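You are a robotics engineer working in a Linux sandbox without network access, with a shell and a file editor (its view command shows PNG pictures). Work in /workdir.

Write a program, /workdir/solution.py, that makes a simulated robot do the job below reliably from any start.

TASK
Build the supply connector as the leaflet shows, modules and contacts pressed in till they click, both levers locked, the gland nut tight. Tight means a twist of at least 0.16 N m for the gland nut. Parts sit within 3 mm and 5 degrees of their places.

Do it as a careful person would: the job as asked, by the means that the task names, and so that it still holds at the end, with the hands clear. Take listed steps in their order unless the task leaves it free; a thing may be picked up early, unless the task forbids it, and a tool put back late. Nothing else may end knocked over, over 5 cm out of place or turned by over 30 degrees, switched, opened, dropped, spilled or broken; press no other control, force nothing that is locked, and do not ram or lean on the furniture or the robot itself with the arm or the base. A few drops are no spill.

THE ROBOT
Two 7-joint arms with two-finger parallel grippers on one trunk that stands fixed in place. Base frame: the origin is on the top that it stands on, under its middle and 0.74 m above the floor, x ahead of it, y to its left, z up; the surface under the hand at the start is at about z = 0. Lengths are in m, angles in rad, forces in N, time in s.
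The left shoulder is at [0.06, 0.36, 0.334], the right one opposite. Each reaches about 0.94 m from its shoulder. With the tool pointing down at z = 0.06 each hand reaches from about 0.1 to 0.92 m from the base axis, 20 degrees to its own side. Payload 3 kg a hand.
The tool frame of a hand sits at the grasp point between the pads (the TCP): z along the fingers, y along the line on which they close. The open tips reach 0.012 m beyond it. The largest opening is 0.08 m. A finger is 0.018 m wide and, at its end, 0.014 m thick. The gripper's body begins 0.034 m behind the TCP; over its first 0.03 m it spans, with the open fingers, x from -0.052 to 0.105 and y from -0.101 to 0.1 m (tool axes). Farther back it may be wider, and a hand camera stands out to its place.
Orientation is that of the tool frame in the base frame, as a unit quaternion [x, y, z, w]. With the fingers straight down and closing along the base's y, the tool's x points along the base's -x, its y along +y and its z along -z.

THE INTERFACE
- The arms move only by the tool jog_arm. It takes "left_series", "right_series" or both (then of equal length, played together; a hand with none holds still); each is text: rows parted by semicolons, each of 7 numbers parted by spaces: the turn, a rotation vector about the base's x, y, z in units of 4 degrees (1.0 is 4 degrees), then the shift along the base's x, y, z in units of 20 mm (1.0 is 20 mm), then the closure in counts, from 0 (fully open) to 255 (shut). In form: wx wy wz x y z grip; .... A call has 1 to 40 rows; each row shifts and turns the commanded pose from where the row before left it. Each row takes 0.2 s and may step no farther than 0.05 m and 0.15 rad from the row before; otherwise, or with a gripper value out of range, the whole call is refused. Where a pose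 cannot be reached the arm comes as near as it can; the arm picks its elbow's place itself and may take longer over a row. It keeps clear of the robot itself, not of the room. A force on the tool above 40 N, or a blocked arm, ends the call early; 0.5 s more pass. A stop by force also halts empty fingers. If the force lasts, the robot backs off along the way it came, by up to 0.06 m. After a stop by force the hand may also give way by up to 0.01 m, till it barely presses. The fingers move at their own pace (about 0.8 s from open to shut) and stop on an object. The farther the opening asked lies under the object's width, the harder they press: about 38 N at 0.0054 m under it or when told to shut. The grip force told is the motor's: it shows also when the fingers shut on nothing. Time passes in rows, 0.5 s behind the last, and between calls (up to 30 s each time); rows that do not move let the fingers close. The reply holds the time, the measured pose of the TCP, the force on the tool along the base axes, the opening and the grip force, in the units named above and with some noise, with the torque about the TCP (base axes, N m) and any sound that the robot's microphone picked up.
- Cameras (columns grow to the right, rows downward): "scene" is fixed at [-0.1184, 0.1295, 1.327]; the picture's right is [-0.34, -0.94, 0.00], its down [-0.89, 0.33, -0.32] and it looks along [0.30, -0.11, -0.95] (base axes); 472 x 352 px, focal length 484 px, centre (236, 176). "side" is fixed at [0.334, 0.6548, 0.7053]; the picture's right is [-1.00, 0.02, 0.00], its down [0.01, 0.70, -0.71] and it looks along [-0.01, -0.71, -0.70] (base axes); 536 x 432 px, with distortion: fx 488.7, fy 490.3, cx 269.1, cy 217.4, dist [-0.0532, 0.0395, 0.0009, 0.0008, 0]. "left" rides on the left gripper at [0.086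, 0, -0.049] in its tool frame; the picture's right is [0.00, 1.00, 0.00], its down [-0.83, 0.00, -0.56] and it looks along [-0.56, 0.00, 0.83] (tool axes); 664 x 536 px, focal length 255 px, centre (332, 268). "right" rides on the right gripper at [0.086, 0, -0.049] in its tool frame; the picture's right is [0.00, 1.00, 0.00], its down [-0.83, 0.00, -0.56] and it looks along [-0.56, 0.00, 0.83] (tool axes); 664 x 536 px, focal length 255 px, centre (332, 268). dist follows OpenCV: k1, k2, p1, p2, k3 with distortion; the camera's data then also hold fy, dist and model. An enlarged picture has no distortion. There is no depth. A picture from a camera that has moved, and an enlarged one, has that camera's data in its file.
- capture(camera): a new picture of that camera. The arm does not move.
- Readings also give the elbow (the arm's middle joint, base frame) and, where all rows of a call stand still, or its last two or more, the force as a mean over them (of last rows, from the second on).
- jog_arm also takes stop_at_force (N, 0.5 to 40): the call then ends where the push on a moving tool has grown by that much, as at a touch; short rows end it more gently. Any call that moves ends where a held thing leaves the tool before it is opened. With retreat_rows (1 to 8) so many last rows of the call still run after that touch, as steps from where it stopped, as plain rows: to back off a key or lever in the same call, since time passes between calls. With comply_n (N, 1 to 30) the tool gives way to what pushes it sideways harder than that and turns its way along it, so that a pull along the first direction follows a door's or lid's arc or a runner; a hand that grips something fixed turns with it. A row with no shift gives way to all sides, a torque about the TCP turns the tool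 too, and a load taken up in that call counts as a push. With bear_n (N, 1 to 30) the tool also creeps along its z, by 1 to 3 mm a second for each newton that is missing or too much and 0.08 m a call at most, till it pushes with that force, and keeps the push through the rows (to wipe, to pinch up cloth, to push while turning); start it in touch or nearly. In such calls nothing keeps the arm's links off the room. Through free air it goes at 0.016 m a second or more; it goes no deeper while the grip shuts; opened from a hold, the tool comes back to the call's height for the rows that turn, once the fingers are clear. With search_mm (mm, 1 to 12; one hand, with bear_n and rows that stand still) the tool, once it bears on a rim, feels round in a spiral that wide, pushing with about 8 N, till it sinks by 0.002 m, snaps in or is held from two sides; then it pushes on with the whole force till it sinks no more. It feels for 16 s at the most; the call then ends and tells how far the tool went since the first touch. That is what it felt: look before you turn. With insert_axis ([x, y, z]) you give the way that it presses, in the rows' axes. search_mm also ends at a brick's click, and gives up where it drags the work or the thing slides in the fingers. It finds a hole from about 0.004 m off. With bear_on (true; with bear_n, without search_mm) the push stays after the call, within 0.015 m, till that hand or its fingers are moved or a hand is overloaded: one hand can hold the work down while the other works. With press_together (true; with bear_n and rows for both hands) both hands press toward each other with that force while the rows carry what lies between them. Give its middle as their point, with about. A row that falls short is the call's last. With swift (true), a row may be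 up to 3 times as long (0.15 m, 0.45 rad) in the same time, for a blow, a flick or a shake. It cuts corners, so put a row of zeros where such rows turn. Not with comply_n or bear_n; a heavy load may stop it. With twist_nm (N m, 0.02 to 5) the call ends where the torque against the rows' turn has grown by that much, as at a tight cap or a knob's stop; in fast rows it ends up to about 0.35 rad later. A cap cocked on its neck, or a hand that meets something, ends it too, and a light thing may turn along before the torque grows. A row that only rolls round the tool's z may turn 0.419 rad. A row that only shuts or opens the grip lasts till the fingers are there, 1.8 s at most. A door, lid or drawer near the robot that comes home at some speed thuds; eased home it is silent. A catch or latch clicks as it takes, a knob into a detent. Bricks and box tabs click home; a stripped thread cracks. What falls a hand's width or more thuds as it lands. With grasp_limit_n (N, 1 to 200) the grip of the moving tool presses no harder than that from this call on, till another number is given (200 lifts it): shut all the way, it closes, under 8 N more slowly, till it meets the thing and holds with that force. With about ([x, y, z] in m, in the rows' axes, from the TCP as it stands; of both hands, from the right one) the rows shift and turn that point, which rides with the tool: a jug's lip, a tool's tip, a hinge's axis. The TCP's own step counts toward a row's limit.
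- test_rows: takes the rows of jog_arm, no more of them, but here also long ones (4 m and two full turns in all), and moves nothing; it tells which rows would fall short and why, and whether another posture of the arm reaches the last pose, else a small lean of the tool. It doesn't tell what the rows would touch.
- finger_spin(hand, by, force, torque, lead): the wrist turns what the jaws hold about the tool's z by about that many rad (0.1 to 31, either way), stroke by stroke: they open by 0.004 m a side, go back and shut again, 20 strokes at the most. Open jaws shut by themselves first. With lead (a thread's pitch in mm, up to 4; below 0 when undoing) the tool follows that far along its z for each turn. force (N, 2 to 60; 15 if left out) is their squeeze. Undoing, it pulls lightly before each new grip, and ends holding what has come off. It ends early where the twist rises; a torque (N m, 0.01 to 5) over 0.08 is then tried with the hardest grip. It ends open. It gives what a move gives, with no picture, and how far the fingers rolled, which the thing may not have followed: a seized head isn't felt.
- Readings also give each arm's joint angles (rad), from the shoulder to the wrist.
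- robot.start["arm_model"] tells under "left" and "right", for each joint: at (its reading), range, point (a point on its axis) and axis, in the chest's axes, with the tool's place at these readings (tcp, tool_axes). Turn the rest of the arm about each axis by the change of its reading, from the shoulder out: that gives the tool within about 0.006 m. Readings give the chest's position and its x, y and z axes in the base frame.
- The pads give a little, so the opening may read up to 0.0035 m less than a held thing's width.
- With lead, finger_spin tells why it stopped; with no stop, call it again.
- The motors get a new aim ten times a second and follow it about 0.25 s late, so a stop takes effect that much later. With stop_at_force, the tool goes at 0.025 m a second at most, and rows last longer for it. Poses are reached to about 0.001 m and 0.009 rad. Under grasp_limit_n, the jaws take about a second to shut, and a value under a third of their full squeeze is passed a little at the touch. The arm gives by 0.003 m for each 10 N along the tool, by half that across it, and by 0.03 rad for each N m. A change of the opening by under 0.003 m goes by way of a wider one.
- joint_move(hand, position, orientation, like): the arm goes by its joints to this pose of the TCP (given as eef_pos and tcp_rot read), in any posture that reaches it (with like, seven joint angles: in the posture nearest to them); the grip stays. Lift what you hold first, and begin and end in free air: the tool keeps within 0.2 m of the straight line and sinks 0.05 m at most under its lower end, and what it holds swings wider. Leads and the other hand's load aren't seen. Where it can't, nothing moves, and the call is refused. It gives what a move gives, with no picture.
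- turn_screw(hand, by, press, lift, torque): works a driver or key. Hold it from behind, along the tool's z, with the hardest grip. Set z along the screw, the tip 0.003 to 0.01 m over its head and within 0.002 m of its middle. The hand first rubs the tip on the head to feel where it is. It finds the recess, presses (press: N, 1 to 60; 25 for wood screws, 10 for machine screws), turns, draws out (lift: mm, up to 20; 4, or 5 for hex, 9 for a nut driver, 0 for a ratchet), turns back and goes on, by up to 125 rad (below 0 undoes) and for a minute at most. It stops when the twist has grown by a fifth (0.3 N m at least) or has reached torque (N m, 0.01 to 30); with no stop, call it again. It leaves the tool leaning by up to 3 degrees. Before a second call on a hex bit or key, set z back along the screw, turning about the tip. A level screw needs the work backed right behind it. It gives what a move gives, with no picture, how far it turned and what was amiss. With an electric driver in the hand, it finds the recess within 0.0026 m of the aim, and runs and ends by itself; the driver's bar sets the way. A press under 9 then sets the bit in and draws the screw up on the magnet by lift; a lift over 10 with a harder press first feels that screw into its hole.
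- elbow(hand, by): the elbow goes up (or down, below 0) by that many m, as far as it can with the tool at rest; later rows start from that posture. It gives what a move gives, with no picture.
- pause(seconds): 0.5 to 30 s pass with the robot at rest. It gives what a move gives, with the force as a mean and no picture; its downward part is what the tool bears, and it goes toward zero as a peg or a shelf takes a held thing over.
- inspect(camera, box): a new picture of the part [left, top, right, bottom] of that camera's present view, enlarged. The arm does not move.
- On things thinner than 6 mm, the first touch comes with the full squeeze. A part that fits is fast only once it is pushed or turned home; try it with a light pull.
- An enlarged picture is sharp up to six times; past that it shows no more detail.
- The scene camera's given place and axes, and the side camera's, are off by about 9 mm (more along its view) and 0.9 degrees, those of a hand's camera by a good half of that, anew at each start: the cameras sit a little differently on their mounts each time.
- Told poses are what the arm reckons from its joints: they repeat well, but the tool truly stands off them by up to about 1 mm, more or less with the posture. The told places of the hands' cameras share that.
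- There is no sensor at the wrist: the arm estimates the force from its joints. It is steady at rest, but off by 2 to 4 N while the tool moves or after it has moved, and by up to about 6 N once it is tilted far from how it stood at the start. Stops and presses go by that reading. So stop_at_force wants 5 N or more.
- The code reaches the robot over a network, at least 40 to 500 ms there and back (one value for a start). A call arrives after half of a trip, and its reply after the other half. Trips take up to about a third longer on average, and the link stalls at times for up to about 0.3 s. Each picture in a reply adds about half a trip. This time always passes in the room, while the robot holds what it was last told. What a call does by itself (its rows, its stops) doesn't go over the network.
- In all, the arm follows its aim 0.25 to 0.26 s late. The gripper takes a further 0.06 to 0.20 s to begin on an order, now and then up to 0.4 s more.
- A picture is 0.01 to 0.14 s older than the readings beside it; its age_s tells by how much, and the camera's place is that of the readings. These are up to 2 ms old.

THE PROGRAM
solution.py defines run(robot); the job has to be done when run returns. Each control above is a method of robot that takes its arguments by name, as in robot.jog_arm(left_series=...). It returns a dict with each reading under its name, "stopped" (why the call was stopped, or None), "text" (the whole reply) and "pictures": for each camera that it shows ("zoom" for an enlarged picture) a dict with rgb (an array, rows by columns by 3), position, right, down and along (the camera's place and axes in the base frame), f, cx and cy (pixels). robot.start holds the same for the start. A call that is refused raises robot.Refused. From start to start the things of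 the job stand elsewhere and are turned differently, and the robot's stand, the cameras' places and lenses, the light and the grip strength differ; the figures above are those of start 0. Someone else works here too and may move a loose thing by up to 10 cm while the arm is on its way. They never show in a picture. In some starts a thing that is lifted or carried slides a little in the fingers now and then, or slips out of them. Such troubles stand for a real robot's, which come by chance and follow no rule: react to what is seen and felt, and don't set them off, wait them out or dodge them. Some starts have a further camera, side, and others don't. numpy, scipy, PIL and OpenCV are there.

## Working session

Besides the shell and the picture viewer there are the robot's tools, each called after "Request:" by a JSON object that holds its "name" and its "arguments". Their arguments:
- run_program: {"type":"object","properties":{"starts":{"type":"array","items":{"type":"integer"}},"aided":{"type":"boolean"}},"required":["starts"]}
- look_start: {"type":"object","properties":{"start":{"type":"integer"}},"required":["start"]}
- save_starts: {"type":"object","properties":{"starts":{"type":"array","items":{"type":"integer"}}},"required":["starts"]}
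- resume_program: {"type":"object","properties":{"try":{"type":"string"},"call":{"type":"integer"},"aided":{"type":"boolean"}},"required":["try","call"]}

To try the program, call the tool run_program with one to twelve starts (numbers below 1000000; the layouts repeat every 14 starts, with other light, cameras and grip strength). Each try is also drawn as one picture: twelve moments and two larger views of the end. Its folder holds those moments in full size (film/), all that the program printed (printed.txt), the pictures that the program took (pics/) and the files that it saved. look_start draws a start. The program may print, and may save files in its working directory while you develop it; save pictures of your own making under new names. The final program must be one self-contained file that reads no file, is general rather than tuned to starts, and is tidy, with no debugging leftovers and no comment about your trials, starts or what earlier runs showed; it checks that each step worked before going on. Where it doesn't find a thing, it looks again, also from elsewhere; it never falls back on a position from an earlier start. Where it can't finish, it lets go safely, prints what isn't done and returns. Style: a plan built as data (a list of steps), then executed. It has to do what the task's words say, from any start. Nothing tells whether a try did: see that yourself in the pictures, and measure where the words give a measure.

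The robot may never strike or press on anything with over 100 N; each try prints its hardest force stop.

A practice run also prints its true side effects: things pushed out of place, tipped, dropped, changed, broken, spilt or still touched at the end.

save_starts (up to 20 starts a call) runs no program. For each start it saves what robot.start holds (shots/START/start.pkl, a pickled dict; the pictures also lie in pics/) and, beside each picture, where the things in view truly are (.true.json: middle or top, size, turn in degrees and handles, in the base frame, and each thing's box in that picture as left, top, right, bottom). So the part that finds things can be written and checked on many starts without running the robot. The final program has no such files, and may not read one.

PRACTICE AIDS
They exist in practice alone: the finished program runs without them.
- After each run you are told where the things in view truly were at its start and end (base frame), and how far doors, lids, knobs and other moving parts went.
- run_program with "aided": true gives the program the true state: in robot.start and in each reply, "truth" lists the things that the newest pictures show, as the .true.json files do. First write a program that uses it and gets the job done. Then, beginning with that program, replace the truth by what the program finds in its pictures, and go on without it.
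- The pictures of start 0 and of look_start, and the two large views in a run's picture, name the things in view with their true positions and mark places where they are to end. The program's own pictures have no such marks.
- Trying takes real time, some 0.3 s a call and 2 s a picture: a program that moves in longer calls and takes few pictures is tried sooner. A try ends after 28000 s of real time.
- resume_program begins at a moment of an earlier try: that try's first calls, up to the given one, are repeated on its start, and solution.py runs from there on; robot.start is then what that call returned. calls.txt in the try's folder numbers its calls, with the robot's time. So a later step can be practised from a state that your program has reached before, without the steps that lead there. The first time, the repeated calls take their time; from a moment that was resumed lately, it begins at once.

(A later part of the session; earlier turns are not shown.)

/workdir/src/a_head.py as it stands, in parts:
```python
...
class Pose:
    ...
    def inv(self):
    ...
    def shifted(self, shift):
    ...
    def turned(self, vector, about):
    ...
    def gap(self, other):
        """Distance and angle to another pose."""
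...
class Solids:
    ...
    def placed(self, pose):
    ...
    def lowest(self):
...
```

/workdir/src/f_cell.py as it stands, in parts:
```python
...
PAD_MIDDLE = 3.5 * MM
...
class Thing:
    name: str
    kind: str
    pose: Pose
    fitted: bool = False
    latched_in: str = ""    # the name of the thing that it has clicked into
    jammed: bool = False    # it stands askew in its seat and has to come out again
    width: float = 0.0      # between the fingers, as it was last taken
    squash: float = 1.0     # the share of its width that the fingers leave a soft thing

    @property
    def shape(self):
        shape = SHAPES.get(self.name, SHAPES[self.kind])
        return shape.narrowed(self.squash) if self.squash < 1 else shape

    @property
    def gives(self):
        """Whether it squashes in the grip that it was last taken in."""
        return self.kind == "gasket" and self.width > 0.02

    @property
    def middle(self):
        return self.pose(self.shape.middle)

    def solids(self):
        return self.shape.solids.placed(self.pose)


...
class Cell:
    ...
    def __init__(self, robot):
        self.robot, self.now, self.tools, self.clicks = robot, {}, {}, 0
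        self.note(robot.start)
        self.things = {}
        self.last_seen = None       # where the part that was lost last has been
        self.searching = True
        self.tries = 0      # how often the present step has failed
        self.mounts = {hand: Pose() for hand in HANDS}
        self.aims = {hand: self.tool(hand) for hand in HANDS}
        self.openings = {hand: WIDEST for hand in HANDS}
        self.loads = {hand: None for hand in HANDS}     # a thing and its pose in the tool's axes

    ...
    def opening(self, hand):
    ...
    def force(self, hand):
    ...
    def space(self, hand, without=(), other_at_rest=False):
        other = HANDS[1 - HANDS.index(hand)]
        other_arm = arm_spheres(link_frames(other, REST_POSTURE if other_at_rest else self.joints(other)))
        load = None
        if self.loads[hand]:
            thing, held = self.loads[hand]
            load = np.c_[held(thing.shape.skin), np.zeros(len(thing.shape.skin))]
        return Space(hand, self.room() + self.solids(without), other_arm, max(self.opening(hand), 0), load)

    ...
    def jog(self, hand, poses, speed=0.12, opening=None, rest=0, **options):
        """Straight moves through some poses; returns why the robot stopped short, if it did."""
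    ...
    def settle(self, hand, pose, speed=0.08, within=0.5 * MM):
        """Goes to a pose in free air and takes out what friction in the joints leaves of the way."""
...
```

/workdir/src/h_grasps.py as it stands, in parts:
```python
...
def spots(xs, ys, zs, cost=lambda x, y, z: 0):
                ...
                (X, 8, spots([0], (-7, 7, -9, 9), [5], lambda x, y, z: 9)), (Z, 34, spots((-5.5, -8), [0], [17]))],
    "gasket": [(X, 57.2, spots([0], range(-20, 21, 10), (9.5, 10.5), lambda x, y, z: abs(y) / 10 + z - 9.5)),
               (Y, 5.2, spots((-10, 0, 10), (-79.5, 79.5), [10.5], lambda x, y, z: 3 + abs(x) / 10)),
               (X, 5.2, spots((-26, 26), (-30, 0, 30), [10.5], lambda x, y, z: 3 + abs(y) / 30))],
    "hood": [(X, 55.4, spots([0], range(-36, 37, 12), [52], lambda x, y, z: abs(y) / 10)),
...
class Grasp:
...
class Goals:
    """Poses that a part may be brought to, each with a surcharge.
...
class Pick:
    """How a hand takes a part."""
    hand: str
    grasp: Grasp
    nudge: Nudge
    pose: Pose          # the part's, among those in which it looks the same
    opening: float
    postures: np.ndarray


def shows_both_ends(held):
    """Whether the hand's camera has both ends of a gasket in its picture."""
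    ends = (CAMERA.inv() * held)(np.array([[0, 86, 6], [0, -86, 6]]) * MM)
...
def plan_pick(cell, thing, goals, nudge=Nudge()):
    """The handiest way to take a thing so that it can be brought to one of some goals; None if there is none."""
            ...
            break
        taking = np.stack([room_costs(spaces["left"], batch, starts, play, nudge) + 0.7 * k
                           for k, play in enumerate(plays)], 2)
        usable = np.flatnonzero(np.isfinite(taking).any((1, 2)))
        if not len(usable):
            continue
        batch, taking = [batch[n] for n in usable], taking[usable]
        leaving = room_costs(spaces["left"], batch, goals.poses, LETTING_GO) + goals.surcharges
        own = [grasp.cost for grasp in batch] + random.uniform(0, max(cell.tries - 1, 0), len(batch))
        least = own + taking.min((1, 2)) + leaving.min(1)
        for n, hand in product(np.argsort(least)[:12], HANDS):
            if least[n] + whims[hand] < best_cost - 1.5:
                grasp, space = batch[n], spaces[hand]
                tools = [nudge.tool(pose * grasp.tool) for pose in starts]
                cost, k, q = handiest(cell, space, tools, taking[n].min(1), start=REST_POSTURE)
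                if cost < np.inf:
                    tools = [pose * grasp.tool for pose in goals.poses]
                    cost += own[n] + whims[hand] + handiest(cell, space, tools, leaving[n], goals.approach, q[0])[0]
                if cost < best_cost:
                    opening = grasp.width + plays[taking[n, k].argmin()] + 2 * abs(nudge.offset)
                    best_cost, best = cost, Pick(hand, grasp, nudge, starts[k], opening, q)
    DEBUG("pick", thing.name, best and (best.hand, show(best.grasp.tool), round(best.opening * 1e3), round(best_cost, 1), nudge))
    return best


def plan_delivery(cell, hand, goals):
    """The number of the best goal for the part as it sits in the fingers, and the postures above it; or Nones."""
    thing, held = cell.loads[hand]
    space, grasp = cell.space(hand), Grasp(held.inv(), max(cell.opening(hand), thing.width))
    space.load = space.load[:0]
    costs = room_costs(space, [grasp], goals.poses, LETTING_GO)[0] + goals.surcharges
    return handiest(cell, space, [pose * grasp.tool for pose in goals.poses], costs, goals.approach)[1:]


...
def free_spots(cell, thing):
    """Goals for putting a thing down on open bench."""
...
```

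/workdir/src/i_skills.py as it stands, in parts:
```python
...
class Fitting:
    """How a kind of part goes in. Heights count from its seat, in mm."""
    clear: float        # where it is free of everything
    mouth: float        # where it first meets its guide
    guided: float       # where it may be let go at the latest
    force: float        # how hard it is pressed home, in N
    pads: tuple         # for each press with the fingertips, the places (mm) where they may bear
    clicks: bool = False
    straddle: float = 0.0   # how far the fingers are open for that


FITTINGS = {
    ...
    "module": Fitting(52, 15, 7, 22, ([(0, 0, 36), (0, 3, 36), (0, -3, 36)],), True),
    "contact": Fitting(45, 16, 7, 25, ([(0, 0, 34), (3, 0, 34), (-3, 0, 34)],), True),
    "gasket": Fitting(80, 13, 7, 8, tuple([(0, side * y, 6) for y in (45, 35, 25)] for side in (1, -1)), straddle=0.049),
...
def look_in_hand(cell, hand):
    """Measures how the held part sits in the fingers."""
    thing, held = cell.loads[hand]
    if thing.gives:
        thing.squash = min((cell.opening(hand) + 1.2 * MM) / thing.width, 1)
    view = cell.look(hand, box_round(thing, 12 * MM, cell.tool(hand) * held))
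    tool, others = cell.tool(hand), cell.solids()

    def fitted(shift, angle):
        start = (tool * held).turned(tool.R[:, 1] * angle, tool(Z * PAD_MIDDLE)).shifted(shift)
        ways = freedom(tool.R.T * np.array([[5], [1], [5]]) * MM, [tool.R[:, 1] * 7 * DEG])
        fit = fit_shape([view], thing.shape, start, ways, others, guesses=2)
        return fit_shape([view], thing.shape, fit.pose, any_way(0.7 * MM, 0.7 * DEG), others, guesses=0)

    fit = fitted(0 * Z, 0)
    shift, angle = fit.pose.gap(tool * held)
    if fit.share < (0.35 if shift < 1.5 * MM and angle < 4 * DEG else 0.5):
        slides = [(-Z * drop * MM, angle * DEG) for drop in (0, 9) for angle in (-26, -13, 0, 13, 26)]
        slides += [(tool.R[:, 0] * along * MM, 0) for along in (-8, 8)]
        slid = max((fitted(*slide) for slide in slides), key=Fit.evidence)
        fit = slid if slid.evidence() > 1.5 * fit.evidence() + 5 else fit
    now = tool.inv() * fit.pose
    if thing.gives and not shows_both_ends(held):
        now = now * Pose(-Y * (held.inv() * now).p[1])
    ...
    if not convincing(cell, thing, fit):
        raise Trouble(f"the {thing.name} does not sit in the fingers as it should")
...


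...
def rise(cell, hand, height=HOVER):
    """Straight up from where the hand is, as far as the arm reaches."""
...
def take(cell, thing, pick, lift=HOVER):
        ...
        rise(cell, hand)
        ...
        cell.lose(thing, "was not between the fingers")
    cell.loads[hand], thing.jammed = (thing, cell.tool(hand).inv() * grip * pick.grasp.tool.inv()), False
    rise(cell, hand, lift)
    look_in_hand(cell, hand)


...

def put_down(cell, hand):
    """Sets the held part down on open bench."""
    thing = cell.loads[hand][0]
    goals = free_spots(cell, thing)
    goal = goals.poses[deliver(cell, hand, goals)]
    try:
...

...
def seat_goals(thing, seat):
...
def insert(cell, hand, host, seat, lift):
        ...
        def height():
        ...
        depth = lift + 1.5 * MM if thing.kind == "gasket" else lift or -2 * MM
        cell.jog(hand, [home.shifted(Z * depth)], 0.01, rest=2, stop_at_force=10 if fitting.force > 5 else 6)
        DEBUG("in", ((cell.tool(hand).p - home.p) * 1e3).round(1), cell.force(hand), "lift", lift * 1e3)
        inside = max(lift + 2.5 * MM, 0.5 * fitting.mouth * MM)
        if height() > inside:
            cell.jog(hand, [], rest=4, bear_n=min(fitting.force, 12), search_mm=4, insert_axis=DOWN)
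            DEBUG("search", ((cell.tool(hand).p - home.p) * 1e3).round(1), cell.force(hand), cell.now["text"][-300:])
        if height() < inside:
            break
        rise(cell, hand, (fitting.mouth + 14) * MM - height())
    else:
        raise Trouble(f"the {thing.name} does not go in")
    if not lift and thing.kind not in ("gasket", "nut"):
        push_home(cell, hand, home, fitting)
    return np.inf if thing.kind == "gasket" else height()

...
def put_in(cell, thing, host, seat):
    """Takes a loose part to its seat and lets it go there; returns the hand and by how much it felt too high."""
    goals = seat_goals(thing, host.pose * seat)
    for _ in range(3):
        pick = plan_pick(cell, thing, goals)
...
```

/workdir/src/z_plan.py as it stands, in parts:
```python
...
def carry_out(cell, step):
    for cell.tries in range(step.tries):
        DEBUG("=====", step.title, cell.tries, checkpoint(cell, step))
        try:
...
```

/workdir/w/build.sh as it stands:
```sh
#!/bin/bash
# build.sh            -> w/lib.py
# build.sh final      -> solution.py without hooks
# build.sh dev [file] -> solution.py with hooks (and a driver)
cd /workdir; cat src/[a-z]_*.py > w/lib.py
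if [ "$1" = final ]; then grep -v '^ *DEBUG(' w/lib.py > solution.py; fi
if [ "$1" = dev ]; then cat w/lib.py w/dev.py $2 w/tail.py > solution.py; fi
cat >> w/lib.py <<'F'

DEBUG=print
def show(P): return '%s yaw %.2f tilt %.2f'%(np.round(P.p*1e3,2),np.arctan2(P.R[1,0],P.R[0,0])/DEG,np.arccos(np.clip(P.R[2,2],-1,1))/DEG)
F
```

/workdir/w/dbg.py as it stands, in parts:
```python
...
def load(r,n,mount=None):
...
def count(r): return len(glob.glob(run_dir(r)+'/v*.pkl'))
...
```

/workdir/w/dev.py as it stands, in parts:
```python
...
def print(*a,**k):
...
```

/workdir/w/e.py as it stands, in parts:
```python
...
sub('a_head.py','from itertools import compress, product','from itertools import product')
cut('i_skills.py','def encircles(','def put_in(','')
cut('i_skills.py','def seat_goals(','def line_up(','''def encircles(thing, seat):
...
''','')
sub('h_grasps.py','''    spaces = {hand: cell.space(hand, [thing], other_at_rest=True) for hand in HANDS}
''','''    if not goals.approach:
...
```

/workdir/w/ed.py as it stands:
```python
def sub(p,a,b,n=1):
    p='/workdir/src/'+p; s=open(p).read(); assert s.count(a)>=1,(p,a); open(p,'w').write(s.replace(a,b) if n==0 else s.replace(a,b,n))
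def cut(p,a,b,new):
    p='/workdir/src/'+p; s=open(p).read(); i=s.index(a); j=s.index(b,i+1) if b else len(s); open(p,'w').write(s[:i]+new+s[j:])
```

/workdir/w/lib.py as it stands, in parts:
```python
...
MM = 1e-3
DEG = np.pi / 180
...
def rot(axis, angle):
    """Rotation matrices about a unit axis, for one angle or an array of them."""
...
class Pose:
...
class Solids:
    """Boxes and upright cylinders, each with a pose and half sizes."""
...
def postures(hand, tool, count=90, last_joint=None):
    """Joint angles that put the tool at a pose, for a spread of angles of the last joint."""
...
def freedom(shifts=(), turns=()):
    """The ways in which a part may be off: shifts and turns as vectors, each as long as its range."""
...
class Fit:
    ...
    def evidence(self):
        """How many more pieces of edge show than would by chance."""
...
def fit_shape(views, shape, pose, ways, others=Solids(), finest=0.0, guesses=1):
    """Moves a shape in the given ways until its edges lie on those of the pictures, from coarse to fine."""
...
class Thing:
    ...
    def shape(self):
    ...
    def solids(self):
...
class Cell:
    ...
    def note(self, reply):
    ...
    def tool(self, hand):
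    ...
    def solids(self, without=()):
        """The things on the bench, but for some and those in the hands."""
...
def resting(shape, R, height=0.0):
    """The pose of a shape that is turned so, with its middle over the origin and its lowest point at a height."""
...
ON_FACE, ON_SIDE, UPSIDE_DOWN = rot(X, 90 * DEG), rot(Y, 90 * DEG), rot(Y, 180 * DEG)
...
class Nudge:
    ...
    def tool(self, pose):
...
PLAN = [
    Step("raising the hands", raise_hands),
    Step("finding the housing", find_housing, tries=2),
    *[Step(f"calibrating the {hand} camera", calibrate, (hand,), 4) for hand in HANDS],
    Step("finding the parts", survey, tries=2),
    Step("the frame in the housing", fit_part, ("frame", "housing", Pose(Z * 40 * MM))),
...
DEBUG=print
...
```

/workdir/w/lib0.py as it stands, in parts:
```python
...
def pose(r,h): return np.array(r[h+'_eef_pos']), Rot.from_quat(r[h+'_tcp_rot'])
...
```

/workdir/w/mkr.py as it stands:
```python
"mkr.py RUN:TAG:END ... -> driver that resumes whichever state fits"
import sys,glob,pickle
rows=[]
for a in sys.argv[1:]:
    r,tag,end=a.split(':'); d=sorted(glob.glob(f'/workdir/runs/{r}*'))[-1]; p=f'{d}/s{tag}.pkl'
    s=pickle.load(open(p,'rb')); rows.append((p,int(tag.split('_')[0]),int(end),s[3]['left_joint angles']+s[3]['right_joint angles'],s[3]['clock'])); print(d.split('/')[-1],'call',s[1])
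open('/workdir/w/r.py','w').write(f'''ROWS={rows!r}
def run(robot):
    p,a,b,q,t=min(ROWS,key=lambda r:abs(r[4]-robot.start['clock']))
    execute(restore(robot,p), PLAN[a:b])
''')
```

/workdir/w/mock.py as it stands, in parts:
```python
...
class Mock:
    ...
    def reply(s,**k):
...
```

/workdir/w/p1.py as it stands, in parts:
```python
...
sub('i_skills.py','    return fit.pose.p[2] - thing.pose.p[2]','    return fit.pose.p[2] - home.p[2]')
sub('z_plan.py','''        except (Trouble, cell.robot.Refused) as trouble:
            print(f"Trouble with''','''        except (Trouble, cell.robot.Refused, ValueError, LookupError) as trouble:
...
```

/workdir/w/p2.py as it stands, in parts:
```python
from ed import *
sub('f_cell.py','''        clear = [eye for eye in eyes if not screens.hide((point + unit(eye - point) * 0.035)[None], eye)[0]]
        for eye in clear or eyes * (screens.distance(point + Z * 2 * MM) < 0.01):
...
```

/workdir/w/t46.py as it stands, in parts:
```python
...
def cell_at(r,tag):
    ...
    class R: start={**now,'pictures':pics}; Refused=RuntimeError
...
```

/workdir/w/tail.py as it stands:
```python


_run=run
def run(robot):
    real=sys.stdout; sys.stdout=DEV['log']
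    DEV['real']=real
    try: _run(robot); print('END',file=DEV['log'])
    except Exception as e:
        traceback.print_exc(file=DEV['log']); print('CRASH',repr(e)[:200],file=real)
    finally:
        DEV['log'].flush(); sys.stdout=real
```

```bash
cd /workdir && sed -n 79,216p src/d_sight.py
```

```text
        self.line, self.points, span = self.line[seen], points[seen], (span / counts[self.line, None])[seen]
        self.pixels = view.project(self.points)
        along = view.project(self.points + span / 2) - view.project(self.points - span / 2)
        self.weight = np.minimum(np.linalg.norm(along, axis=1) / piece, 1)
        self.across = unit(along)[:, ::-1] * [1, -1]
        local = (self.points - view.pose.p) @ view.pose.R
        outward = np.c_[self.across, -(self.across * local[:, :2]).sum(1) / local[:, 2]]
        push = outward * view.f / self.step / local[:, 2:] @ view.pose.R.T
        self.slope = np.c_[push, np.cross(self.points - middle, push)]
        self.strength, self.offset = self.edges_beside(view, along)

    def edges_beside(self, view, along):
        """Strength (0 to 1) and exact offset of the edge at each step across each piece."""
        offsets = np.arange(-self.STEPS - 2, self.STEPS + 3)
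        grid = (self.pixels[:, None, None] + np.linspace(-0.4, 0.4, 7)[:, None, None] * along[:, None, None]
                + offsets[:, None] * self.step * self.across[:, None, None])
        colours = view.sample(grid, int(np.log2(self.step) + 0.3))
        change = (colours[:, :, 2:] - colours[:, :, :-2]) / (colours[:, :, 1:-1].mean((1, 3), keepdims=True) + 40)
        contrast = np.linalg.norm(change.mean(1), axis=2)
        doubt = np.linalg.norm(change.std(1), axis=2)[:, 1:-1] + 0.02
        before, peak, after = contrast[:, :-2], contrast[:, 1:-1], contrast[:, 2:]
        strength = (peak > before) * (peak >= after) * peak ** 2 / (peak ** 2 + (1.5 * doubt) ** 2)
        shift = 0.5 * (after - before) / np.maximum(2 * peak - before - after, 1e-6)
        return strength, offsets[2:-2] + np.clip(shift, -0.5, 0.5)


class Match:
    """The marks of several views as functions of a few common unknowns, each of the order of one."""

    def __init__(self, marks, freedoms):
        self.slope = np.concatenate([m.slope @ freedom for m, freedom in zip(marks, freedoms)])
        self.strength, self.offset, self.weight = (
            np.concatenate([getattr(m, key) for m in marks]) for key in ("strength", "offset", "weight"))

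    def nearness(self, moved, blur):
        return self.strength * np.exp(-0.5 * ((self.offset - moved[:, None]) / blur) ** 2)

    def support(self, values, blur=0.8):
        """For each mark, how well an edge of the picture lies on it (0 to 1)."""
        return self.nearness(self.slope @ values, blur).max(1)

    def search(self, count):
        """Some of many values spread over the whole range that suit the pictures best."""
        steps = np.arange(-Marks.STEPS - 1, Marks.STEPS + 1.1, 0.5)
        table = np.stack([self.nearness(np.full(len(self.weight), s), 1.0).max(1) for s in steps], 1)
        table = (table * self.weight[:, None]).astype(np.float32)
        values = np.random.default_rng(0).uniform(-1, 1, (1000 * self.slope.shape[1], self.slope.shape[1]))
        values[0] = 0
        columns = np.clip(values @ self.slope.T * 2 + len(steps) / 2, 0, len(steps) - 1).astype(int)
        scores = table[np.arange(len(table)), columns].sum(1)
        return values[np.argsort(-scores)[:count]]

    def refine(self, values, blurs=(1.5, 1.2, 1.0, 0.8, 0.7, 0.7)):
        for blur in blurs:
            near = self.nearness(self.slope @ values, blur) ** 2
            aim = (near * self.offset).sum(1) / (near.sum(1) + 1e-12)
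            weight = self.weight * near.sum(1) / (near.sum(1) + 0.05) / blur ** 2
            normal = self.slope.T @ (self.slope * weight[:, None]) + np.eye(len(values))
            values = np.linalg.solve(normal, self.slope.T @ (weight * aim))
        return values

    def best(self, count):
        """The best values that differ from each other, at most so many."""
        found = sorted(map(self.refine, self.search(4 * count)), key=lambda values: -self.support(values) @ self.weight)
        kept = []
        for values in found:
            if all(np.abs(self.slope @ (values - other)).mean() > 0.5 for other in kept):
                kept.append(values)
        return kept[:count]


def freedom(shifts=(), turns=()):
    """The ways in which a part may be off: shifts and turns as vectors, each as long as its range."""
    return np.array([[*shift, 0, 0, 0] for shift in shifts] + [[0, 0, 0, *axis] for axis in turns]).T


def on_the_level(reach, yaw):
    return freedom([X * reach, Y * reach], [Z * yaw])


def moved(pose, shape, twist):
    return pose.turned(twist[3:], pose(shape.middle)).shifted(twist[:3])


@dataclass
class Fit:
    pose: Pose
    share: float        # of the edges that should show, how much does
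    amount: float       # how many pieces of edge should show

    def evidence(self):
        """How many more pieces of edge show than would by chance."""
        return (self.share - 0.3) * self.amount


def fit_shape(views, shape, pose, ways, others=Solids(), finest=0.0, guesses=1):
    """Moves a shape in the given ways until its edges lie on those of the pictures, from coarse to fine."""
    reach = 1.2 * np.linalg.norm(np.r_[ways[:3], ways[3:] * shape.radius], axis=0).max()
    marks = [Marks(view, shape, pose, others, reach) for view in views]
    if sum(m.weight.sum() for m in marks) < 2:
        return Fit(pose, 0.0, 0.0)
    match = Match(marks, [ways] * len(marks))
    coarseness = max(m.coarseness for m in marks)
    if guesses:
        fits = [fit_shape(views, shape, moved(pose, shape, ways @ values), ways / 3, others, finest, int(coarseness > 3))
                for values in match.best(guesses)]
        return max(fits, key=lambda fit: fit.share)
    values = match.refine(np.zeros(ways.shape[1]))
    pose = moved(pose, shape, ways @ values)
    if coarseness > 1 and reach > finest:
        return fit_shape(views, shape, pose, ways / 3, others, finest, 0)
    return Fit(pose, match.support(values) @ match.weight / match.weight.sum(), match.weight.sum())


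def any_way(reach, angle):
    return freedom(np.eye(3) * reach, np.eye(3) * angle)


def fit_mount(views, poses, points):
    """How a camera sits on its hand and where a level thing stands, from where it seems to be in some views."""
    seen = [view.project(pose(points)) for view, pose in zip(views, poses)]
    spread = np.r_[4 * MM, 4 * MM, 8 * MM, [0.5 * DEG] * 3, 0.02, 0.02, 0.15 * MM, 0.1]

    def unpacked(values):
        shift, angles, place, yaw = np.split(values * spread, (3, 6, 9))
        heading = np.arctan2(*poses[0].R[1::-1, 0])
        return Pose(shift, turn(angles)), Pose(poses[0].p * [1, 1, 0] + place, rot(Z, heading + yaw[0]))

    def errors(values):
        mount, pose = unpacked(values)
        for view in views:
            view.pose = view.told * mount
        return np.concatenate([values] + [(view.project(pose(points)) - pixels).ravel()
                                          * view.pixel_size(pose.p) / (0.3 * MM) for view, pixels in zip(views, seen)])

    values = least_squares(errors, np.zeros(len(spread))).x
    return *unpacked(values), np.abs(errors(values)[len(spread):]).max() * 0.3 * MM
```

```bash
cd /workdir/w && cat > t74.py <<'E'
from dbg import *
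import sys,glob
def seqs(run,kind):
    cur=[]
    for f in sorted(glob.glob(run+'/v*.pkl')):
        d=pickle.load(open(f,'rb')); n=int(f[-7:-4])
        if 'look_in_hand' in d['caller'] and d['load'] and kind in d['load'][0]:
            if 'take' in d['caller']:
                if cur: yield cur
                cur=[]
            cur.append(n)
    if cur: yield cur
if __name__=='__main__':
  for run in sorted(glob.glob('/workdir/runs/04[018]_*')):
    for s in seqs(run,'contact'):
        vs=[load(run,n) for n in s[:4]]; name,p,R=vs[0].d['load']; held=Pose(p,R); out=[]
        for sx,sz,ang in ((1.5,3,.5),(3,3,.2)):
          row=[]
          for v in vs:
            th=v.things[name]; others=sum((t.solids() for k,t in v.things.items() if k!=name),Solids())
            start=v.tool*held; axis=start.R[:,2]; y=v.tool.R[:,1]; ac=np.cross(y,axis)
            ways=freedom([ac*sx*MM,y*MM,axis*sz*MM],[y*ang*DEG,ac*1.5*DEG])
            fit=fit_shape([v],th.shape,start,ways,others,guesses=2)
            d=fit.pose(th.shape.middle)-start(th.shape.middle)
            row.append('%4.1f %4.1f (%2d)'%(d@ac*1e3,d@axis*1e3,fit.share*100))
          out.append(' '.join(row).ljust(60))
        print(run[-11:-8]+run[-2:],'%4d'%(np.arctan2(R[0,2],-R[2,2])/DEG),' | '.join(out))
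E
python t74.py
```

```text
04056    0  0.2  0.2 (46)  0.1 -0.6 (51) -0.1 -0.5 (53)                 |  0.5 -0.0 (44)  0.6 -1.0 (48)  0.3 -0.8 (48)                
04056    0  0.4 -0.2 (54)  0.8 -0.4 (52)  0.2 -0.1 (50)  0.1 -0.0 (37)  |  0.6 -0.4 (52)  0.9 -0.5 (51)  0.5 -0.3 (46)  0.6 -0.4 (38) 
04171  -34  0.2  0.1 (58)  0.3  0.1 (51)  0.1  0.2 (47)                 |  0.3  0.1 (56)  0.4  0.1 (50)  0.3  0.2 (46)                
04171    0 -0.2  0.5 (53) -0.4  0.7 (56) -0.8  0.9 (60)                 | -0.3  0.6 (53) -0.4  0.6 (55) -0.7  0.9 (59)                
04176  -14 -0.0  0.4 (44) -0.1  0.5 (52) -0.3  0.5 (49)                 | -0.0  0.4 (45) -0.0  0.4 (52) -0.3  0.5 (49)                
04176    0 -0.4  0.3 (43) -1.0  0.7 (50) -1.0  0.7 (52)                 | -0.7  0.4 (43) -0.8  0.5 (49) -0.9  0.6 (52)                
04177    0  0.7  0.4 (44)  0.7  0.4 (41)  0.4  0.6 (50)  0.2  0.7 (53)  |  0.6  0.4 (45)  1.0  0.2 (41)  0.6  0.4 (49)  0.5  0.5 (50) 
04177   90  1.3  0.8 (67)  1.1  0.5 (74)                                |  1.3  0.6 (62)  1.0  0.2 (69)                               
04177  -40 -0.2 -0.1 (45)  0.5  0.0 (44)  0.6  0.0 (53)                 | -0.3 -0.1 (45)  0.6  0.0 (44)  0.7  0.0 (53)                
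04180    0 -0.1  0.1 (53)  0.0  0.1 (45)  0.2 -0.1 (43) -0.1  0.1 (45)  | -0.0  0.0 (53)  0.3 -0.2 (44)  0.3 -0.2 (43) -0.0 -0.0 (45) 
04180    0 -0.1  0.9 (47) -0.3  1.1 (50) -0.7  1.4 (45)                 | -0.2  1.0 (48) -0.1  1.0 (49) -0.5  1.2 (43)                
04182    0 -1.2  1.1 (40) -0.5  0.2 (43) -0.4  0.1 (41) -0.6  0.2 (42)  | -1.2  1.1 (40) -0.3 -0.1 (41)  0.2 -0.4 (40) -0.1 -0.2 (40) 
04182    0 -0.6  0.1 (42) -0.4 -0.1 (50) -0.8  0.1 (43) -1.1  0.4 (47)  | -0.6  0.0 (42) -0.2 -0.2 (50) -0.6 -0.0 (45) -1.0  0.3 (46) 
04183    0 -1.2  1.3 (43) -0.8  1.2 (47) -1.2  1.3 (51)                 | -1.0  1.2 (43) -0.7  1.0 (46) -0.9  1.2 (51)                
04183  -14 -1.1  0.5 (55) -0.3  0.4 (43) -0.4  0.4 (58)                 | -0.9  0.4 (55)  0.1  0.2 (43) -0.1  0.3 (54)                
04887    0 -0.6  0.1 (56) -0.8  0.3 (54) -1.0  0.4 (61)                 | -0.7  0.2 (57) -0.7  0.2 (53) -1.0  0.3 (60)                
04887    0 -0.8  0.7 (54) -0.4  0.4 (42) -0.8  0.7 (42)                 | -0.9  0.7 (54) -0.5  0.4 (42) -0.9  0.7 (41)                
04888   14  1.0  0.7 (58)  1.0  0.8 (58)  1.1  0.7 (59)  1.1  0.8 (56)  |  0.9  0.9 (58)  1.0  0.9 (59)  1.0  0.9 (60)  1.0  0.9 (56) 
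04888    0  1.2  0.6 (62)  0.4  1.2 (55)  0.3  1.2 (43)                 |  1.1  0.7 (63)  0.6  1.0 (55)  0.8  0.9 (42)                
04889  -14  0.7  0.1 (37) -0.9  0.5 (51)  0.1  0.3 (40)                 |  0.9 -0.0 (35) -1.1  0.5 (51)  0.1  0.2 (39)                
04889    0 -0.7  0.4 (55) -1.2  1.2 (43) -1.1  0.9 (49)                 | -0.8  0.6 (56) -0.4  0.4 (39) -1.0  0.7 (49)                
04893   15  1.2  0.0 (41)  0.6  0.9 (49)  0.4  1.1 (56)                 |  0.5  1.0 (44)  0.4  1.1 (51)  0.3  1.2 (57)                
04893  -44  0.9  1.6 (35)  1.0  1.6 (24)                                |  1.1  1.7 (33)  1.7  1.1 (21)                               
04893   89  0.4  0.7 (63)  0.3  0.5 (64)                                |  0.4  0.5 (62)  0.2  0.2 (62)                               
04893  -75 -0.4 -0.1 (49) -0.1  0.2 (49)                                | -0.1  0.1 (47)  0.3  0.6 (48)                               
04893  -75  0.6 -0.2 (43)  0.0 -0.8 (55)                                |  0.9  0.0 (42)  0.1 -0.7 (52)                               
04893  -59  1.2  0.3 (55)  2.4  0.9 (58)  2.2  0.8 (51)  3.2  3.4 (50)  |  1.1  0.2 (56)  2.4  0.9 (58)  2.2  0.8 (51)  3.4  3.5 (51) 
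04893  -49  1.2  0.4 (65)  2.1  0.8 (52)  1.8  0.7 (50)  2.0  0.8 (49)  |  1.2  0.4 (64)  2.1  0.8 (52)  1.8  0.7 (51)  1.9  0.7 (49) 
```

```bash
cd /workdir/w && python - <<'E'
from ed import *
# deeper gasket grips; memory of grips that went wrong
sub('h_grasps.py','''spots([0], range(-20, 21, 10), (9.5, 10.5), lambda x, y, z: abs(y) / 10 + z - 9.5)),''',
 '''spots([0], (-20, -10, 10, 20), (6.5, 8, 9.5, 10.5), lambda x, y, z: abs(y) / 10 + 0.7 * (z - 6.5))),''')
sub('h_grasps.py','''(Y, 5.2, spots((-10, 0, 10), (-79.5, 79.5), [10.5], lambda x, y, z: 3 + abs(x) / 10)),
               (X, 5.2, spots((-26, 26), (-30, 0, 30), [10.5], lambda x, y, z: 3 + abs(y) / 30))],''',
'''(Y, 5.2, spots((-10, 0, 10), (-79.5, 79.5), [10.5], lambda x, y, z: 5 + abs(x) / 10)),
               (X, 5.2, spots((-26, 26), (-30, 0, 30), [10.5], lambda x, y, z: 5 + abs(y) / 30))],''')
sub('h_grasps.py','''        own = [grasp.cost for grasp in batch] + random.uniform(0, max(cell.tries - 1, 0), len(batch))
''','''        own = [grasp.cost + 2 * cell.failed_grasps.count(grasp.cost) for grasp in batch]
        own += random.uniform(0, max(cell.tries - 1, 0), len(batch))
''')
sub('h_grasps.py','''    space, grasp = cell.space(hand), Grasp(held.inv(), max(cell.opening(hand), thing.width))
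    space.load = space.load[:0]
''','''    space, grasp = cell.space(hand, [thing]), Grasp(held.inv(), max(cell.opening(hand), thing.width))
''')
sub('f_cell.py','''        if self.loads[hand]:
            thing, held = self.loads[hand]
            load = np.c_''','''        if self.loads[hand] and self.loads[hand][0].name not in [thing.name for thing in without]:
            thing, held = self.loads[hand]
            load = np.c_''')
sub('f_cell.py','''        self.tries = 0      # how often the present step has failed
''','''        self.tries = 0      # how often the present step has failed
        self.grasps_used, self.failed_grasps = [], []   # in this step, by their costs: mirror images count as one
''')
sub('f_cell.py','''    width: float = 0.0      # between the fingers, as it was last taken
''','''    seat: Pose = None       # where it is to go
    width: float = 0.0      # between the fingers, as it was last taken
''')
sub('z_plan.py','''    for cell.tries in range(step.tries):
''','''    cell.grasps_used = []
    for cell.tries in range(step.tries):
        cell.failed_grasps = list(cell.grasps_used)
''')
sub('i_skills.py','''    cell.loads[hand], thing.jammed = (thing, cell.tool(hand).inv() * grip * pick.grasp.tool.inv()), False
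''','''    cell.loads[hand], thing.jammed = (thing, cell.tool(hand).inv() * grip * pick.grasp.tool.inv()), False
    cell.grasps_used.append(pick.grasp.cost)
''')
# in-hand look
cut('i_skills.py','''    def fitted(shift, angle):''','''    now = tool.inv() * fit.pose''','''    def fitted(shift, angle, pitch):
        start = (tool * held).turned(tool.R[:, 1] * angle * DEG, tool(Z * PAD_MIDDLE)).shifted(shift * MM)
        ways = freedom(tool.R.T * np.array([[5], [1], [5]]) * MM, [tool.R[:, 1] * pitch * DEG])
        fit = fit_shape([view], thing.shape, start, ways, others, guesses=2)
        ways = freedom(np.eye(3) * 0.7 * MM, tool.R.T * np.array([[0.7], [min(pitch, 0.7)], [0.7]]) * DEG)
        return fit_shape([view], thing.shape, fit.pose, ways, others, guesses=0)

    # A contact's pitch is hard to tell from its distance, so it is taken to be as it was unless that clearly fits worse.
    pitch, axes = (0.2, (tool * held).R[:, 2:].T) if thing.kind == "contact" else (7, tool.R[:, :1].T)
    fit = fitted(0 * Z, 0, pitch)
    shift, angle = fit.pose.gap(tool * held)
    for slides in ([(axis * along, 0, pitch) for axis in axes for along in (-8, 8)],
                   [(-Z * drop, swing, 7) for drop in (0, 9) for swing in (-26, -13, 0, 13, 26)]):
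        if fit.share < (0.35 if shift < 2 * MM and angle < 4 * DEG else 0.5):
            slid = max((fitted(*slide) for slide in slides), key=Fit.evidence)
            fit = slid if slid.evidence() > 1.5 * fit.evidence() + 5 else fit
''')
sub('i_skills.py','''    pitch, axes = (0.2, (tool * held).R[:, 2:].T) if thing.kind == "contact" else (7, tool.R[:, :1].T)''',
'''    pitch, lengthwise = (0.2, (tool * held).R[:, 2]) if thing.kind == "contact" else (7, tool.R[:, 0])''')
sub('i_skills.py','''[(axis * along, 0, pitch) for axis in axes for along in (-8, 8)]''','''[(lengthwise * along, 0, pitch) for along in (-8, 8)]''')
# put down where it can be taken onward
sub('i_skills.py','''def put_down(cell, hand):
    """Sets the held part down on open bench."""
    thing = cell.loads[hand][0]
    goals = free_spots(cell, thing)
''','''def stepping_stones(cell, hand):
    """Goals on open bench for the held part; if one is found from which it can go to its seat, only that."""
    thing = cell.loads[hand][0]
    goals = free_spots(cell, thing)
    left = replace(goals, surcharges=goals.surcharges.copy())
    for _ in range(10 * bool(thing.seat)):
        number, _ = plan_delivery(cell, hand, left)
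        if number is None:
            break
        thing.pose = goals.poses[number].shifted(-Z * thing.shape.solids.placed(goals.poses[number]).lowest())
        if plan_pick(cell, thing, seat_goals(thing, thing.seat)):
            return Goals([goals.poses[number]], np.zeros(1), goals.approach)
        left.surcharges += [np.inf if np.less(pose.gap(thing.pose), (0.02, 0.6)).all() else 0 for pose in goals.poses]
    return goals


def put_down(cell, hand):
    """Sets the held part down on open bench."""
    thing = cell.loads[hand][0]
    goals = stepping_stones(cell, hand)
''')
sub('i_skills.py','''    goals = seat_goals(thing, host.pose * seat)
    for _ in range(3):''','''    thing.seat = host.pose * seat
    goals = seat_goals(thing, thing.seat)
    for _ in range(3):''')
# pecks
sub('i_skills.py','''        cell.jog(hand, [home.shifted(Z * depth)], 0.01, rest=2, stop_at_force=10 if fitting.force > 5 else 6)
        DEBUG("in", ((cell.tool(hand).p - home.p) * 1e3).round(1), cell.force(hand), "lift", lift * 1e3)
        inside = max(lift + 2.5 * MM, 0.5 * fitting.mouth * MM)
        if height() > inside:
''','''        inside = max(lift + 2.5 * MM, 0.5 * fitting.mouth * MM)
        for aside in fitting.probes:
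            aim = home.shifted(np.cross(home.R[:, 1], Z) * aside * MM)
            if height() < (fitting.mouth + 2.5) * MM:
                rise(cell, hand, (fitting.mouth + 4) * MM - height())
                cell.settle(hand, aim.shifted(Z * (fitting.mouth + 4) * MM))
            cell.jog(hand, [aim.shifted(Z * depth)], 0.01, rest=2, stop_at_force=10 if fitting.force > 5 else 6)
            DEBUG("in", ((cell.tool(hand).p - home.p) * 1e3).round(1), cell.force(hand), "lift", lift * 1e3)
            if height() < inside:
                break
        else:
''')
sub('i_skills.py','''            if height() < (fitting.mouth + 2.5) * MM:
                rise(''','''            if number:
                rise(''')
sub('i_skills.py','''        for aside in fitting.probes:''','''        for number, aside in enumerate(fitting.probes):''')
sub('i_skills.py','''    straddle: float = 0.0   # how far the fingers are open for that
''','''    straddle: float = 0.0   # how far the fingers are open for that
    probes: tuple = (0,)    # where it is tried, along the camera's line of sight, before the hand feels round
''')
sub('i_skills.py','''([(0, 0, 34), (3, 0, 34), (-3, 0, 34)],), True),''','''([(0, 0, 34), (3, 0, 34), (-3, 0, 34)],), True,
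                       probes=(0, 2.2, -2.2, 4.4, -4.4, 0)),''')
E
sed -n 1,25p ../src/a_head.py; sed -n '/^def cut/,$p' ed.py; sed -n '/^def look_in_hand/,/^def look_at_host/p' ../src/i_skills.py | head -32; cat t31.py
```

```text
"""Builds the supply connector shown on the leaflet with a two-armed robot.

The hand cameras are calibrated on the housing, the bench is surveyed, and the
plan (PLAN, at the end) is carried out step by step. Every part is found by
fitting its shape to the edges in the pictures, is looked at again in the
fingers before it is fitted, and is checked in its place afterwards.
Lengths are in m, angles in rad, unless a name or a comment says otherwise.
"""
from dataclasses import dataclass, field
from functools import cache
from itertools import product

import cv2
import numpy as np
from scipy import ndimage
from scipy.optimize import least_squares, linear_sum_assignment
from scipy.spatial.transform import Rotation

MM = 1e-3
DEG = np.pi / 180
X, Y, Z = np.eye(3)
HANDS = ("left", "right")


class Trouble(Exception):
def cut(p,a,b,new):
    p='/workdir/src/'+p; s=open(p).read(); i=s.index(a); j=s.index(b,i+1) if b else len(s); open(p,'w').write(s[:i]+new+s[j:])
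def look_in_hand(cell, hand):
    """Measures how the held part sits in the fingers."""
    thing, held = cell.loads[hand]
    if thing.gives:
        thing.squash = min((cell.opening(hand) + 1.2 * MM) / thing.width, 1)
    view = cell.look(hand, box_round(thing, 12 * MM, cell.tool(hand) * held))
    tool, others = cell.tool(hand), cell.solids()

    def fitted(shift, angle, pitch):
        start = (tool * held).turned(tool.R[:, 1] * angle * DEG, tool(Z * PAD_MIDDLE)).shifted(shift * MM)
        ways = freedom(tool.R.T * np.array([[5], [1], [5]]) * MM, [tool.R[:, 1] * pitch * DEG])
        fit = fit_shape([view], thing.shape, start, ways, others, guesses=2)
        ways = freedom(np.eye(3) * 0.7 * MM, tool.R.T * np.array([[0.7], [min(pitch, 0.7)], [0.7]]) * DEG)
        return fit_shape([view], thing.shape, fit.pose, ways, others, guesses=0)

    # A contact's pitch is hard to tell from its distance, so it is taken to be as it was unless that clearly fits worse.
    pitch, lengthwise = (0.2, (tool * held).R[:, 2]) if thing.kind == "contact" else (7, tool.R[:, 0])
    fit = fitted(0 * Z, 0, pitch)
    shift, angle = fit.pose.gap(tool * held)
    for slides in ([(lengthwise * along, 0, pitch) for along in (-8, 8)],
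                   [(-Z * drop, swing, 7) for drop in (0, 9) for swing in (-26, -13, 0, 13, 26)]):
        if fit.share < (0.35 if shift < 2 * MM and angle < 4 * DEG else 0.5):
            slid = max((fitted(*slide) for slide in slides), key=Fit.evidence)
            fit = slid if slid.evidence() > 1.5 * fit.evidence() + 5 else fit
    now = tool.inv() * fit.pose
    if thing.gives and not shows_both_ends(held):
        now = now * Pose(-Y * (held.inv() * now).p[1])
    DEBUG("held", thing.name, "moved", ((now(thing.shape.middle) - held(thing.shape.middle)) * 1e3).round(1), (turn_of(now.R @ held.R.T) / DEG).round(1), "%.2f %d" % (fit.share, fit.amount))
    if not convincing(cell, thing, fit):
        raise Trouble(f"the {thing.name} does not sit in the fingers as it should")
    cell.loads[hand] = thing, now

from t30 import *
import time,sys
lib.DEBUG=lambda *a:None
for k in map(int,sys.argv[1:]):
    cell=cell_of(k); out=[]
    for st in PLAN[5:]:
        if st.action is not fit_part: continue
        n,h,s=st.arguments; th=cell.things[n]; t=time.time(); txt=''
        for _ in range(3):
            goals=seat_goals(th,cell.things[h].pose*s); pk=plan_pick(cell,th,goals)
            if pk: 
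                g=pk.grasp; cell.loads[pk.hand]=th,g.tool.inv(); th.width=g.width; cell.now[pk.hand+'_opening']=g.width
                cell.robot.q[pk.hand]=pk.postures[0]; cell.now[pk.hand+'_joint angles']=pk.postures[0]
                num,q=plan_delivery(cell,pk.hand,goals); cell.loads[pk.hand]=None; cell.robot.q[pk.hand]=REST_POSTURE; cell.note(cell.robot.reply())
                lean=np.arccos(-g.tool.R[2,2])/DEG
                txt+='%s%d/w%d+%d/l%s'%(pk.hand[0],round(lean),g.width*1e3,round((pk.opening-g.width)*1e3),'X' if num is None else '%.0f'%((goals.poses[num].p[2]-(cell.things[h].pose*s).p[2])*1e3)); break
            goals=free_spots(cell,th)
            for nd in NUDGES:
                pk=plan_pick(cell,th,goals,nd)
                if pk: break
            if not pk: txt+='IMPOSSIBLE'; break
            g=pk.grasp; cell.loads[pk.hand]=th,g.tool.inv(); th.width=g.width; cell.now[pk.hand+'_opening']=g.width
            num,q=plan_delivery(cell,pk.hand,goals); cell.loads[pk.hand]=None; cell.note(cell.robot.reply())
            txt+='s%d,%d'%(round(nd.skew/DEG),nd.offset*1e3)+'RE[%s%d/w%d+%d]'%(pk.hand[0],round(np.arccos(-g.tool.R[2,2])/DEG),g.width*1e3,round((pk.opening-g.width)*1e3)); th.pose=goals.poses[num]
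        out.append('%s:%s%s'%(n[:4],txt,'(%ds)'%(time.time()-t) if time.time()-t>3 else '')); seat(cell,st)
    print(k,' '.join(out),flush=True)
```

```bash
cd /workdir/w && python - <<'E'
from ed import *
sub('a_head.py','from dataclasses import dataclass, field','from dataclasses import dataclass, field, replace')
s=open('t31.py').read()
s=s.replace("            num,q=plan_delivery(cell,pk.hand,goals); cell.loads[pk.hand]=None; cell.note(cell.robot.reply())\n            txt+='s%d","            th.seat=cell.things[h].pose*s; th.pose=pk.pose; goals=stepping_stones(cell,pk.hand); num,q=plan_delivery(cell,pk.hand,goals); cell.loads[pk.hand]=None; cell.note(cell.robot.reply())\n            txt+='s%d")
s=s.replace("th.pose=goals.poses[num]\n","th.pose=goals.poses[num]; th.pose=th.pose.shifted(-Z*th.solids().lowest()); txt+='@%s%s'%((th.pose.p[:2]*1e3).round(),'!' if len(goals.poses)==1 else '?')\n")
s=s.replace("txt+='%s%d/w%d+%d/l%s'%(","txt+=('F' if abs(pk.postures[0][4])>1.9 else '')+('z%.0f'%(g.tool.p[2]*1e3-3.5) if n=='gasket' else '')+'%s%d/w%d+%d/l%s'%(")
open('t31.py','w').write(s)
E
./build.sh; (python t31.py 0 2 4 6 8 10 12 > o1.txt 2>&1 &  python t31.py 1 3 5 7 9 11 13 > o2.txt 2>&1; wait); cat o1.txt o2.txt | sort -n | sed 's/[a-z]*:[lr][0-9]*\/w[0-9]*+[0-9]*\/l[0-9] / /g' | tr -s ' '
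```

```text
0 fram:l0/w38+16/l0(12s) oran:Fr30/w30+16/l0 firs:l0/w11+16/l0(10s) seco:l0/w11+16/l0(4s) gask:z6l15/w57+16/l7(4s) plug:l0/w18+16/l2(5s) nut:Fr0/w34+16/l0(4s)
1 fram:l0/w38+16/l0(12s) blac:s0,0RE[r15/w18+16]@[440. 260.]!l0/w30+16/l0(18s) whit:s0,0RE[l0/w18+16]@[460. 160.]!l0/w30+16/l0 firs:l0/w11+16/l0(9s) seco:l35/w11+16/l0(4s) gask:Fz6r15/w57+16/l7(4s) hood:r15/w55+16/l0(4s) plug:r15/w18+16/l3(8s) nut:r15/w34+16/l0(4s)
2 beig:Fr30/w18+16/l0 blue:Fl0/w30+16/l7 oran:Fl0/w30+16/l0 firs:l0/w11+16/l0(5s) seco:l0/w11+16/l0(4s) gask:z6l15/w57+16/l7 nut:r0/w34+16/l0(3s)
3 firs:l0/w11+16/l0(8s) seco:r0/w11+16/l0(10s) gask:Fz6r15/w57+16/l7 plug:r15/w18+16/l3(7s) nut:r15/w34+16/l0
4 blue:Fl0/w30+16/l0 gree:s-17,0RE[r35/w30+16]@[440. 260.]!l0/w30+16/l0 firs:l0/w11+16/l0(7s) seco:l15/w11+16/l0(3s) gask:Fz6r15/w57+16/l7 plug:r15/w18+16/l3(5s) nut:r15/w34+16/l0(3s)
5 beig:Fl0/w30+16/l0 oran:Fl0/w30+16/l0 firs:l0/w11+16/l0(7s) seco:Fr15/w11+16/l0(4s) gask:s0,0RE[r0/w5+16]@[ 280. -620.]!z10r0/w57+16/l7(10s) plug:Fr15/w18+16/l3(7s) nut:r15/w34+16/l0(4s)
6 gree:Fl0/w30+16/l0 oran:s0,0RE[l0/w18+16]@[440. 260.]!l0/w30+16/l0(5s) firs:l0/w11+16/l0(4s) seco:l30/w11+16/l0(3s) gask:Fz6r15/w57+16/l7 plug:r15/w18+16/l3(6s) nut:r15/w34+16/l0(3s)
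7 gree:Fl0/w30+16/l0 oran:s0,0RE[r0/w18+10]@[ 480. -360.]!r0/w30+16/l0(10s) firs:l0/w11+16/l0(5s) seco:r50/w11+16/l0(8s) gask:z6l15/w57+16/l7 hood:Fr35/w27+16/l0 plug:l0/w18+16/l2(4s) nut:Fr15/w34+16/l0
8 firs:Fr15/w11+16/l0(8s) seco:l0/w11+16/l0(5s) gask:z6l15/w57+16/l7 plug:l0/w18+16/l2(6s) nut:Fr0/w34+16/l0
9 blac:Fl15/w30+16/l0 firs:l15/w11+16/l0(7s) seco:s-17,-12RE[r145/w8+34]@[ 358. -470.]!Fr60/w11+16/l2(21s) gask:s0,0RE[l0/w5+16]@[480. 410.]!z10l0/w57+16/l0(5s) nut:r0/w34+16/l0
10 beig:Fl0/w30+16/l0 blue:s0,0RE[l90/w36+16]@[464. 409.]!l60/w30+16/l7(3s) firs:l0/w11+16/l0(6s) seco:l0/w11+16/l0(4s) gask:z6l15/w57+16/l7 plug:r0/w18+16/l2(3s) nut:l30/w34+16/l0
11 firs:l0/w11+16/l0(5s) seco:l0/w11+16/l0(4s) gask:s0,0RE[l0/w5+16]@[480. 360.]!z10l0/w57+16/l0(5s) plug:Fr0/w18+16/l2(3s) nut:r0/w34+16/l0
12 blue:Fl0/w30+16/l0 firs:l0/w11+16/l0(3s) seco:l0/w11+16/l0(5s) gask:s0,0RE[l35/w5+10]@[340. 220.]!Fz10l0/w57+16/l0(3s) nut:l0/w34+16/l0
13 fram:Fl0/w38+16/l0 blac:Fl15/w30+16/l0 gree:Fl0/w30+16/l0 firs:l0/w11+16/l0(5s) seco:r15/w11+16/l0(4s) gask:s0,0RE[r15/w5+10]@[ 460. -470.]!z10r0/w57+16/l0(7s) plug:l0/w18+16/l2(5s) nut:Fr15/w34+16/l0
```

```bash
cd /workdir/w && python - <<'E'
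from ed import *
sub('h_grasps.py','''    postures: np.ndarray


def shows''','''    postures: np.ndarray
    cost: float


def shows''')
sub('h_grasps.py','starts[k], opening, q)','starts[k], opening, q, cost)')
E
./build.sh; cat > t75.py <<'E'
from t46 import *
import time
lib.DEBUG=lambda *a:None
cell=cell_at('048_start93','13_0'); th=cell.things['second contact']; st=PLAN[13]; n,h,s=st.arguments
goals=seat_goals(th,cell.things[h].pose*s)
G=free_spots(cell,th); spots_=np.unique(np.round([p(th.shape.middle)[:2] for p in G.poses],3),axis=0)
for xy in list(spots_)+[(.38,-.2),(.38,.15)]:
    row=[];t=time.time()
    for yaw in range(0,360,30):
        th.pose=resting(th.shape,rot(Z,yaw*DEG)@ON_FACE).shifted([*xy,0]); pk=plan_pick(cell,th,goals)
        row.append('-' if not pk else '%s%s%d:%.1f'%('F'*int(abs(pk.postures[0][4])>1.9),pk.hand[0],round(np.arccos(-pk.grasp.tool.R[2,2])/DEG),pk.cost))
    print(xy,' '.join(row),'%.0fs'%(time.time()-t),flush=True)
E
python t75.py
```

```text
[ 0.2  -0.47] - - - r40:9.6 r40:10.0 - - - - - - - 19s
[ 0.34 -0.47] - - - r40:9.6 r60:10.6 r50:10.0 r60:10.8 Fr50:11.2 - Fr60:12.3 - - 23s
[0.44 0.35] l60:10.4 l60:11.3 - l60:10.6 l40:9.7 l40:9.8 l40:9.9 l40:10.1 Fl40:10.4 r50:10.7 Fl40:9.9 l60:10.4 31s
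[ 0.48 -0.23] - r45:10.0 - - - - - - - - l60:12.5 - 13s
(0.38, -0.2) - - - - - - - - - - - - 16s
(0.38, 0.15) l50:10.1 l60:10.5 l60:11.2 - l60:10.9 l60:10.8 l40:10.2 r50:10.4 r50:10.4 r50:10.0 l50:10.1 l50:10.2 33s
```

```bash
cd /workdir/w && python - <<'E'
from ed import *
cut('i_skills.py','def stepping_stones','def put_down','''def stepping_stones(cell, hand):
    """Goals on open bench for the held part; if some are found from which it can go to its seat, the best of them."""
    thing = cell.loads[hand][0]
    goals, found = free_spots(cell, thing), []
    left = replace(goals, surcharges=goals.surcharges.copy())
    for _ in range(12 * bool(thing.seat)):
        number, _ = plan_delivery(cell, hand, left)
        if number is None or len(found) == 4:
            break
        goal = goals.poses[number]
        thing.pose = goal.shifted(-Z * thing.shape.solids.placed(goal).lowest())
        onward = plan_pick(cell, thing, seat_goals(thing, thing.seat))
        if onward:
            found.append((onward.cost + 0.5 * goals.surcharges[number], number))
        shifts, angles = np.transpose([pose.gap(goal) for pose in goals.poses])
        left.surcharges += (shifts < 0.06) * np.where(angles < 0.6, 1000, 0.5)
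    return Goals([goals.poses[min(found)[1]]], np.zeros(1), goals.approach) if found else goals


''')
E
./build.sh; (python t31.py 9 4 1 > o1.txt 2>&1 &  python t31.py 10 7 12 > o2.txt 2>&1; wait); cat o1.txt o2.txt | sort -n | grep -o "^[0-9]*\|[a-z]*:s[^:]*l[0-9]([0-9]*s)" | tr '\n' ' '; python mkr.py 048_start93:13_0:14 048_start88:14_0:16; ./build.sh dev w/r.py
```

```text
1 blac:s0,0RE[r15/w18+16]@[460. 140.]!l0/w30+16/l0(22s) whit:s0,0RE[l0/w18+16]@[420. -60.]!l0/w30+16/l0(4s) 4 gree:s-17,0RE[r35/w30+16]@[420. -60.]!l0/w30+16/l0(5s) 7 oran:s0,0RE[r0/w18+10]@[440. 200.]!l0/w30+16/l0(13s) 9 seco:s-17,-12RE[r145/w8+34]@[425. 341.]!l40/w11+16/l0(33s) gask:s0,0RE[l0/w5+16]@[480. 410.]!z10l0/w57+16/l0(12s) 10 blue:s0,0RE[l90/w36+16]@[480. 418.]!l40/w30+16/l0(10s) 12 gask:s0,0RE[l35/w5+10]@[460. 280.]!z10l0/w57+16/l0(7s) 048_start93 call 316
048_start88 call 369
```

```bash
cd /workdir/w && cat r.py && ./build.sh dev w/r.py && python -c "import ast;ast.parse(open('/workdir/solution.py').read());print('ok')" && ls ../runs | tail -3
```

```text
ROWS=[('/workdir/runs/048_start93/s13_0.pkl', 13, 14, [0.557, -0.052, 0.532, 2.632, 0.045, 0.557, -0.513, -0.003, -0.45, 0.003, 1.6, -0.003, 1.0, 0.002], 510.7), ('/workdir/runs/048_start88/s14_0.pkl', 14, 16, [1.018, 0.326, 0.208, 2.166, -0.082, 0.665, 1.279, -0.01, -0.447, 0.009, 1.597, 0.003, 1.0, 0.0], 527.8)]
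def run(robot):
    p,a,b,q,t=min(ROWS,key=lambda r:abs(r[4]-robot.start['clock']))
    execute(restore(robot,p), PLAN[a:b])
ok
048_start88
048_start89
048_start93
```

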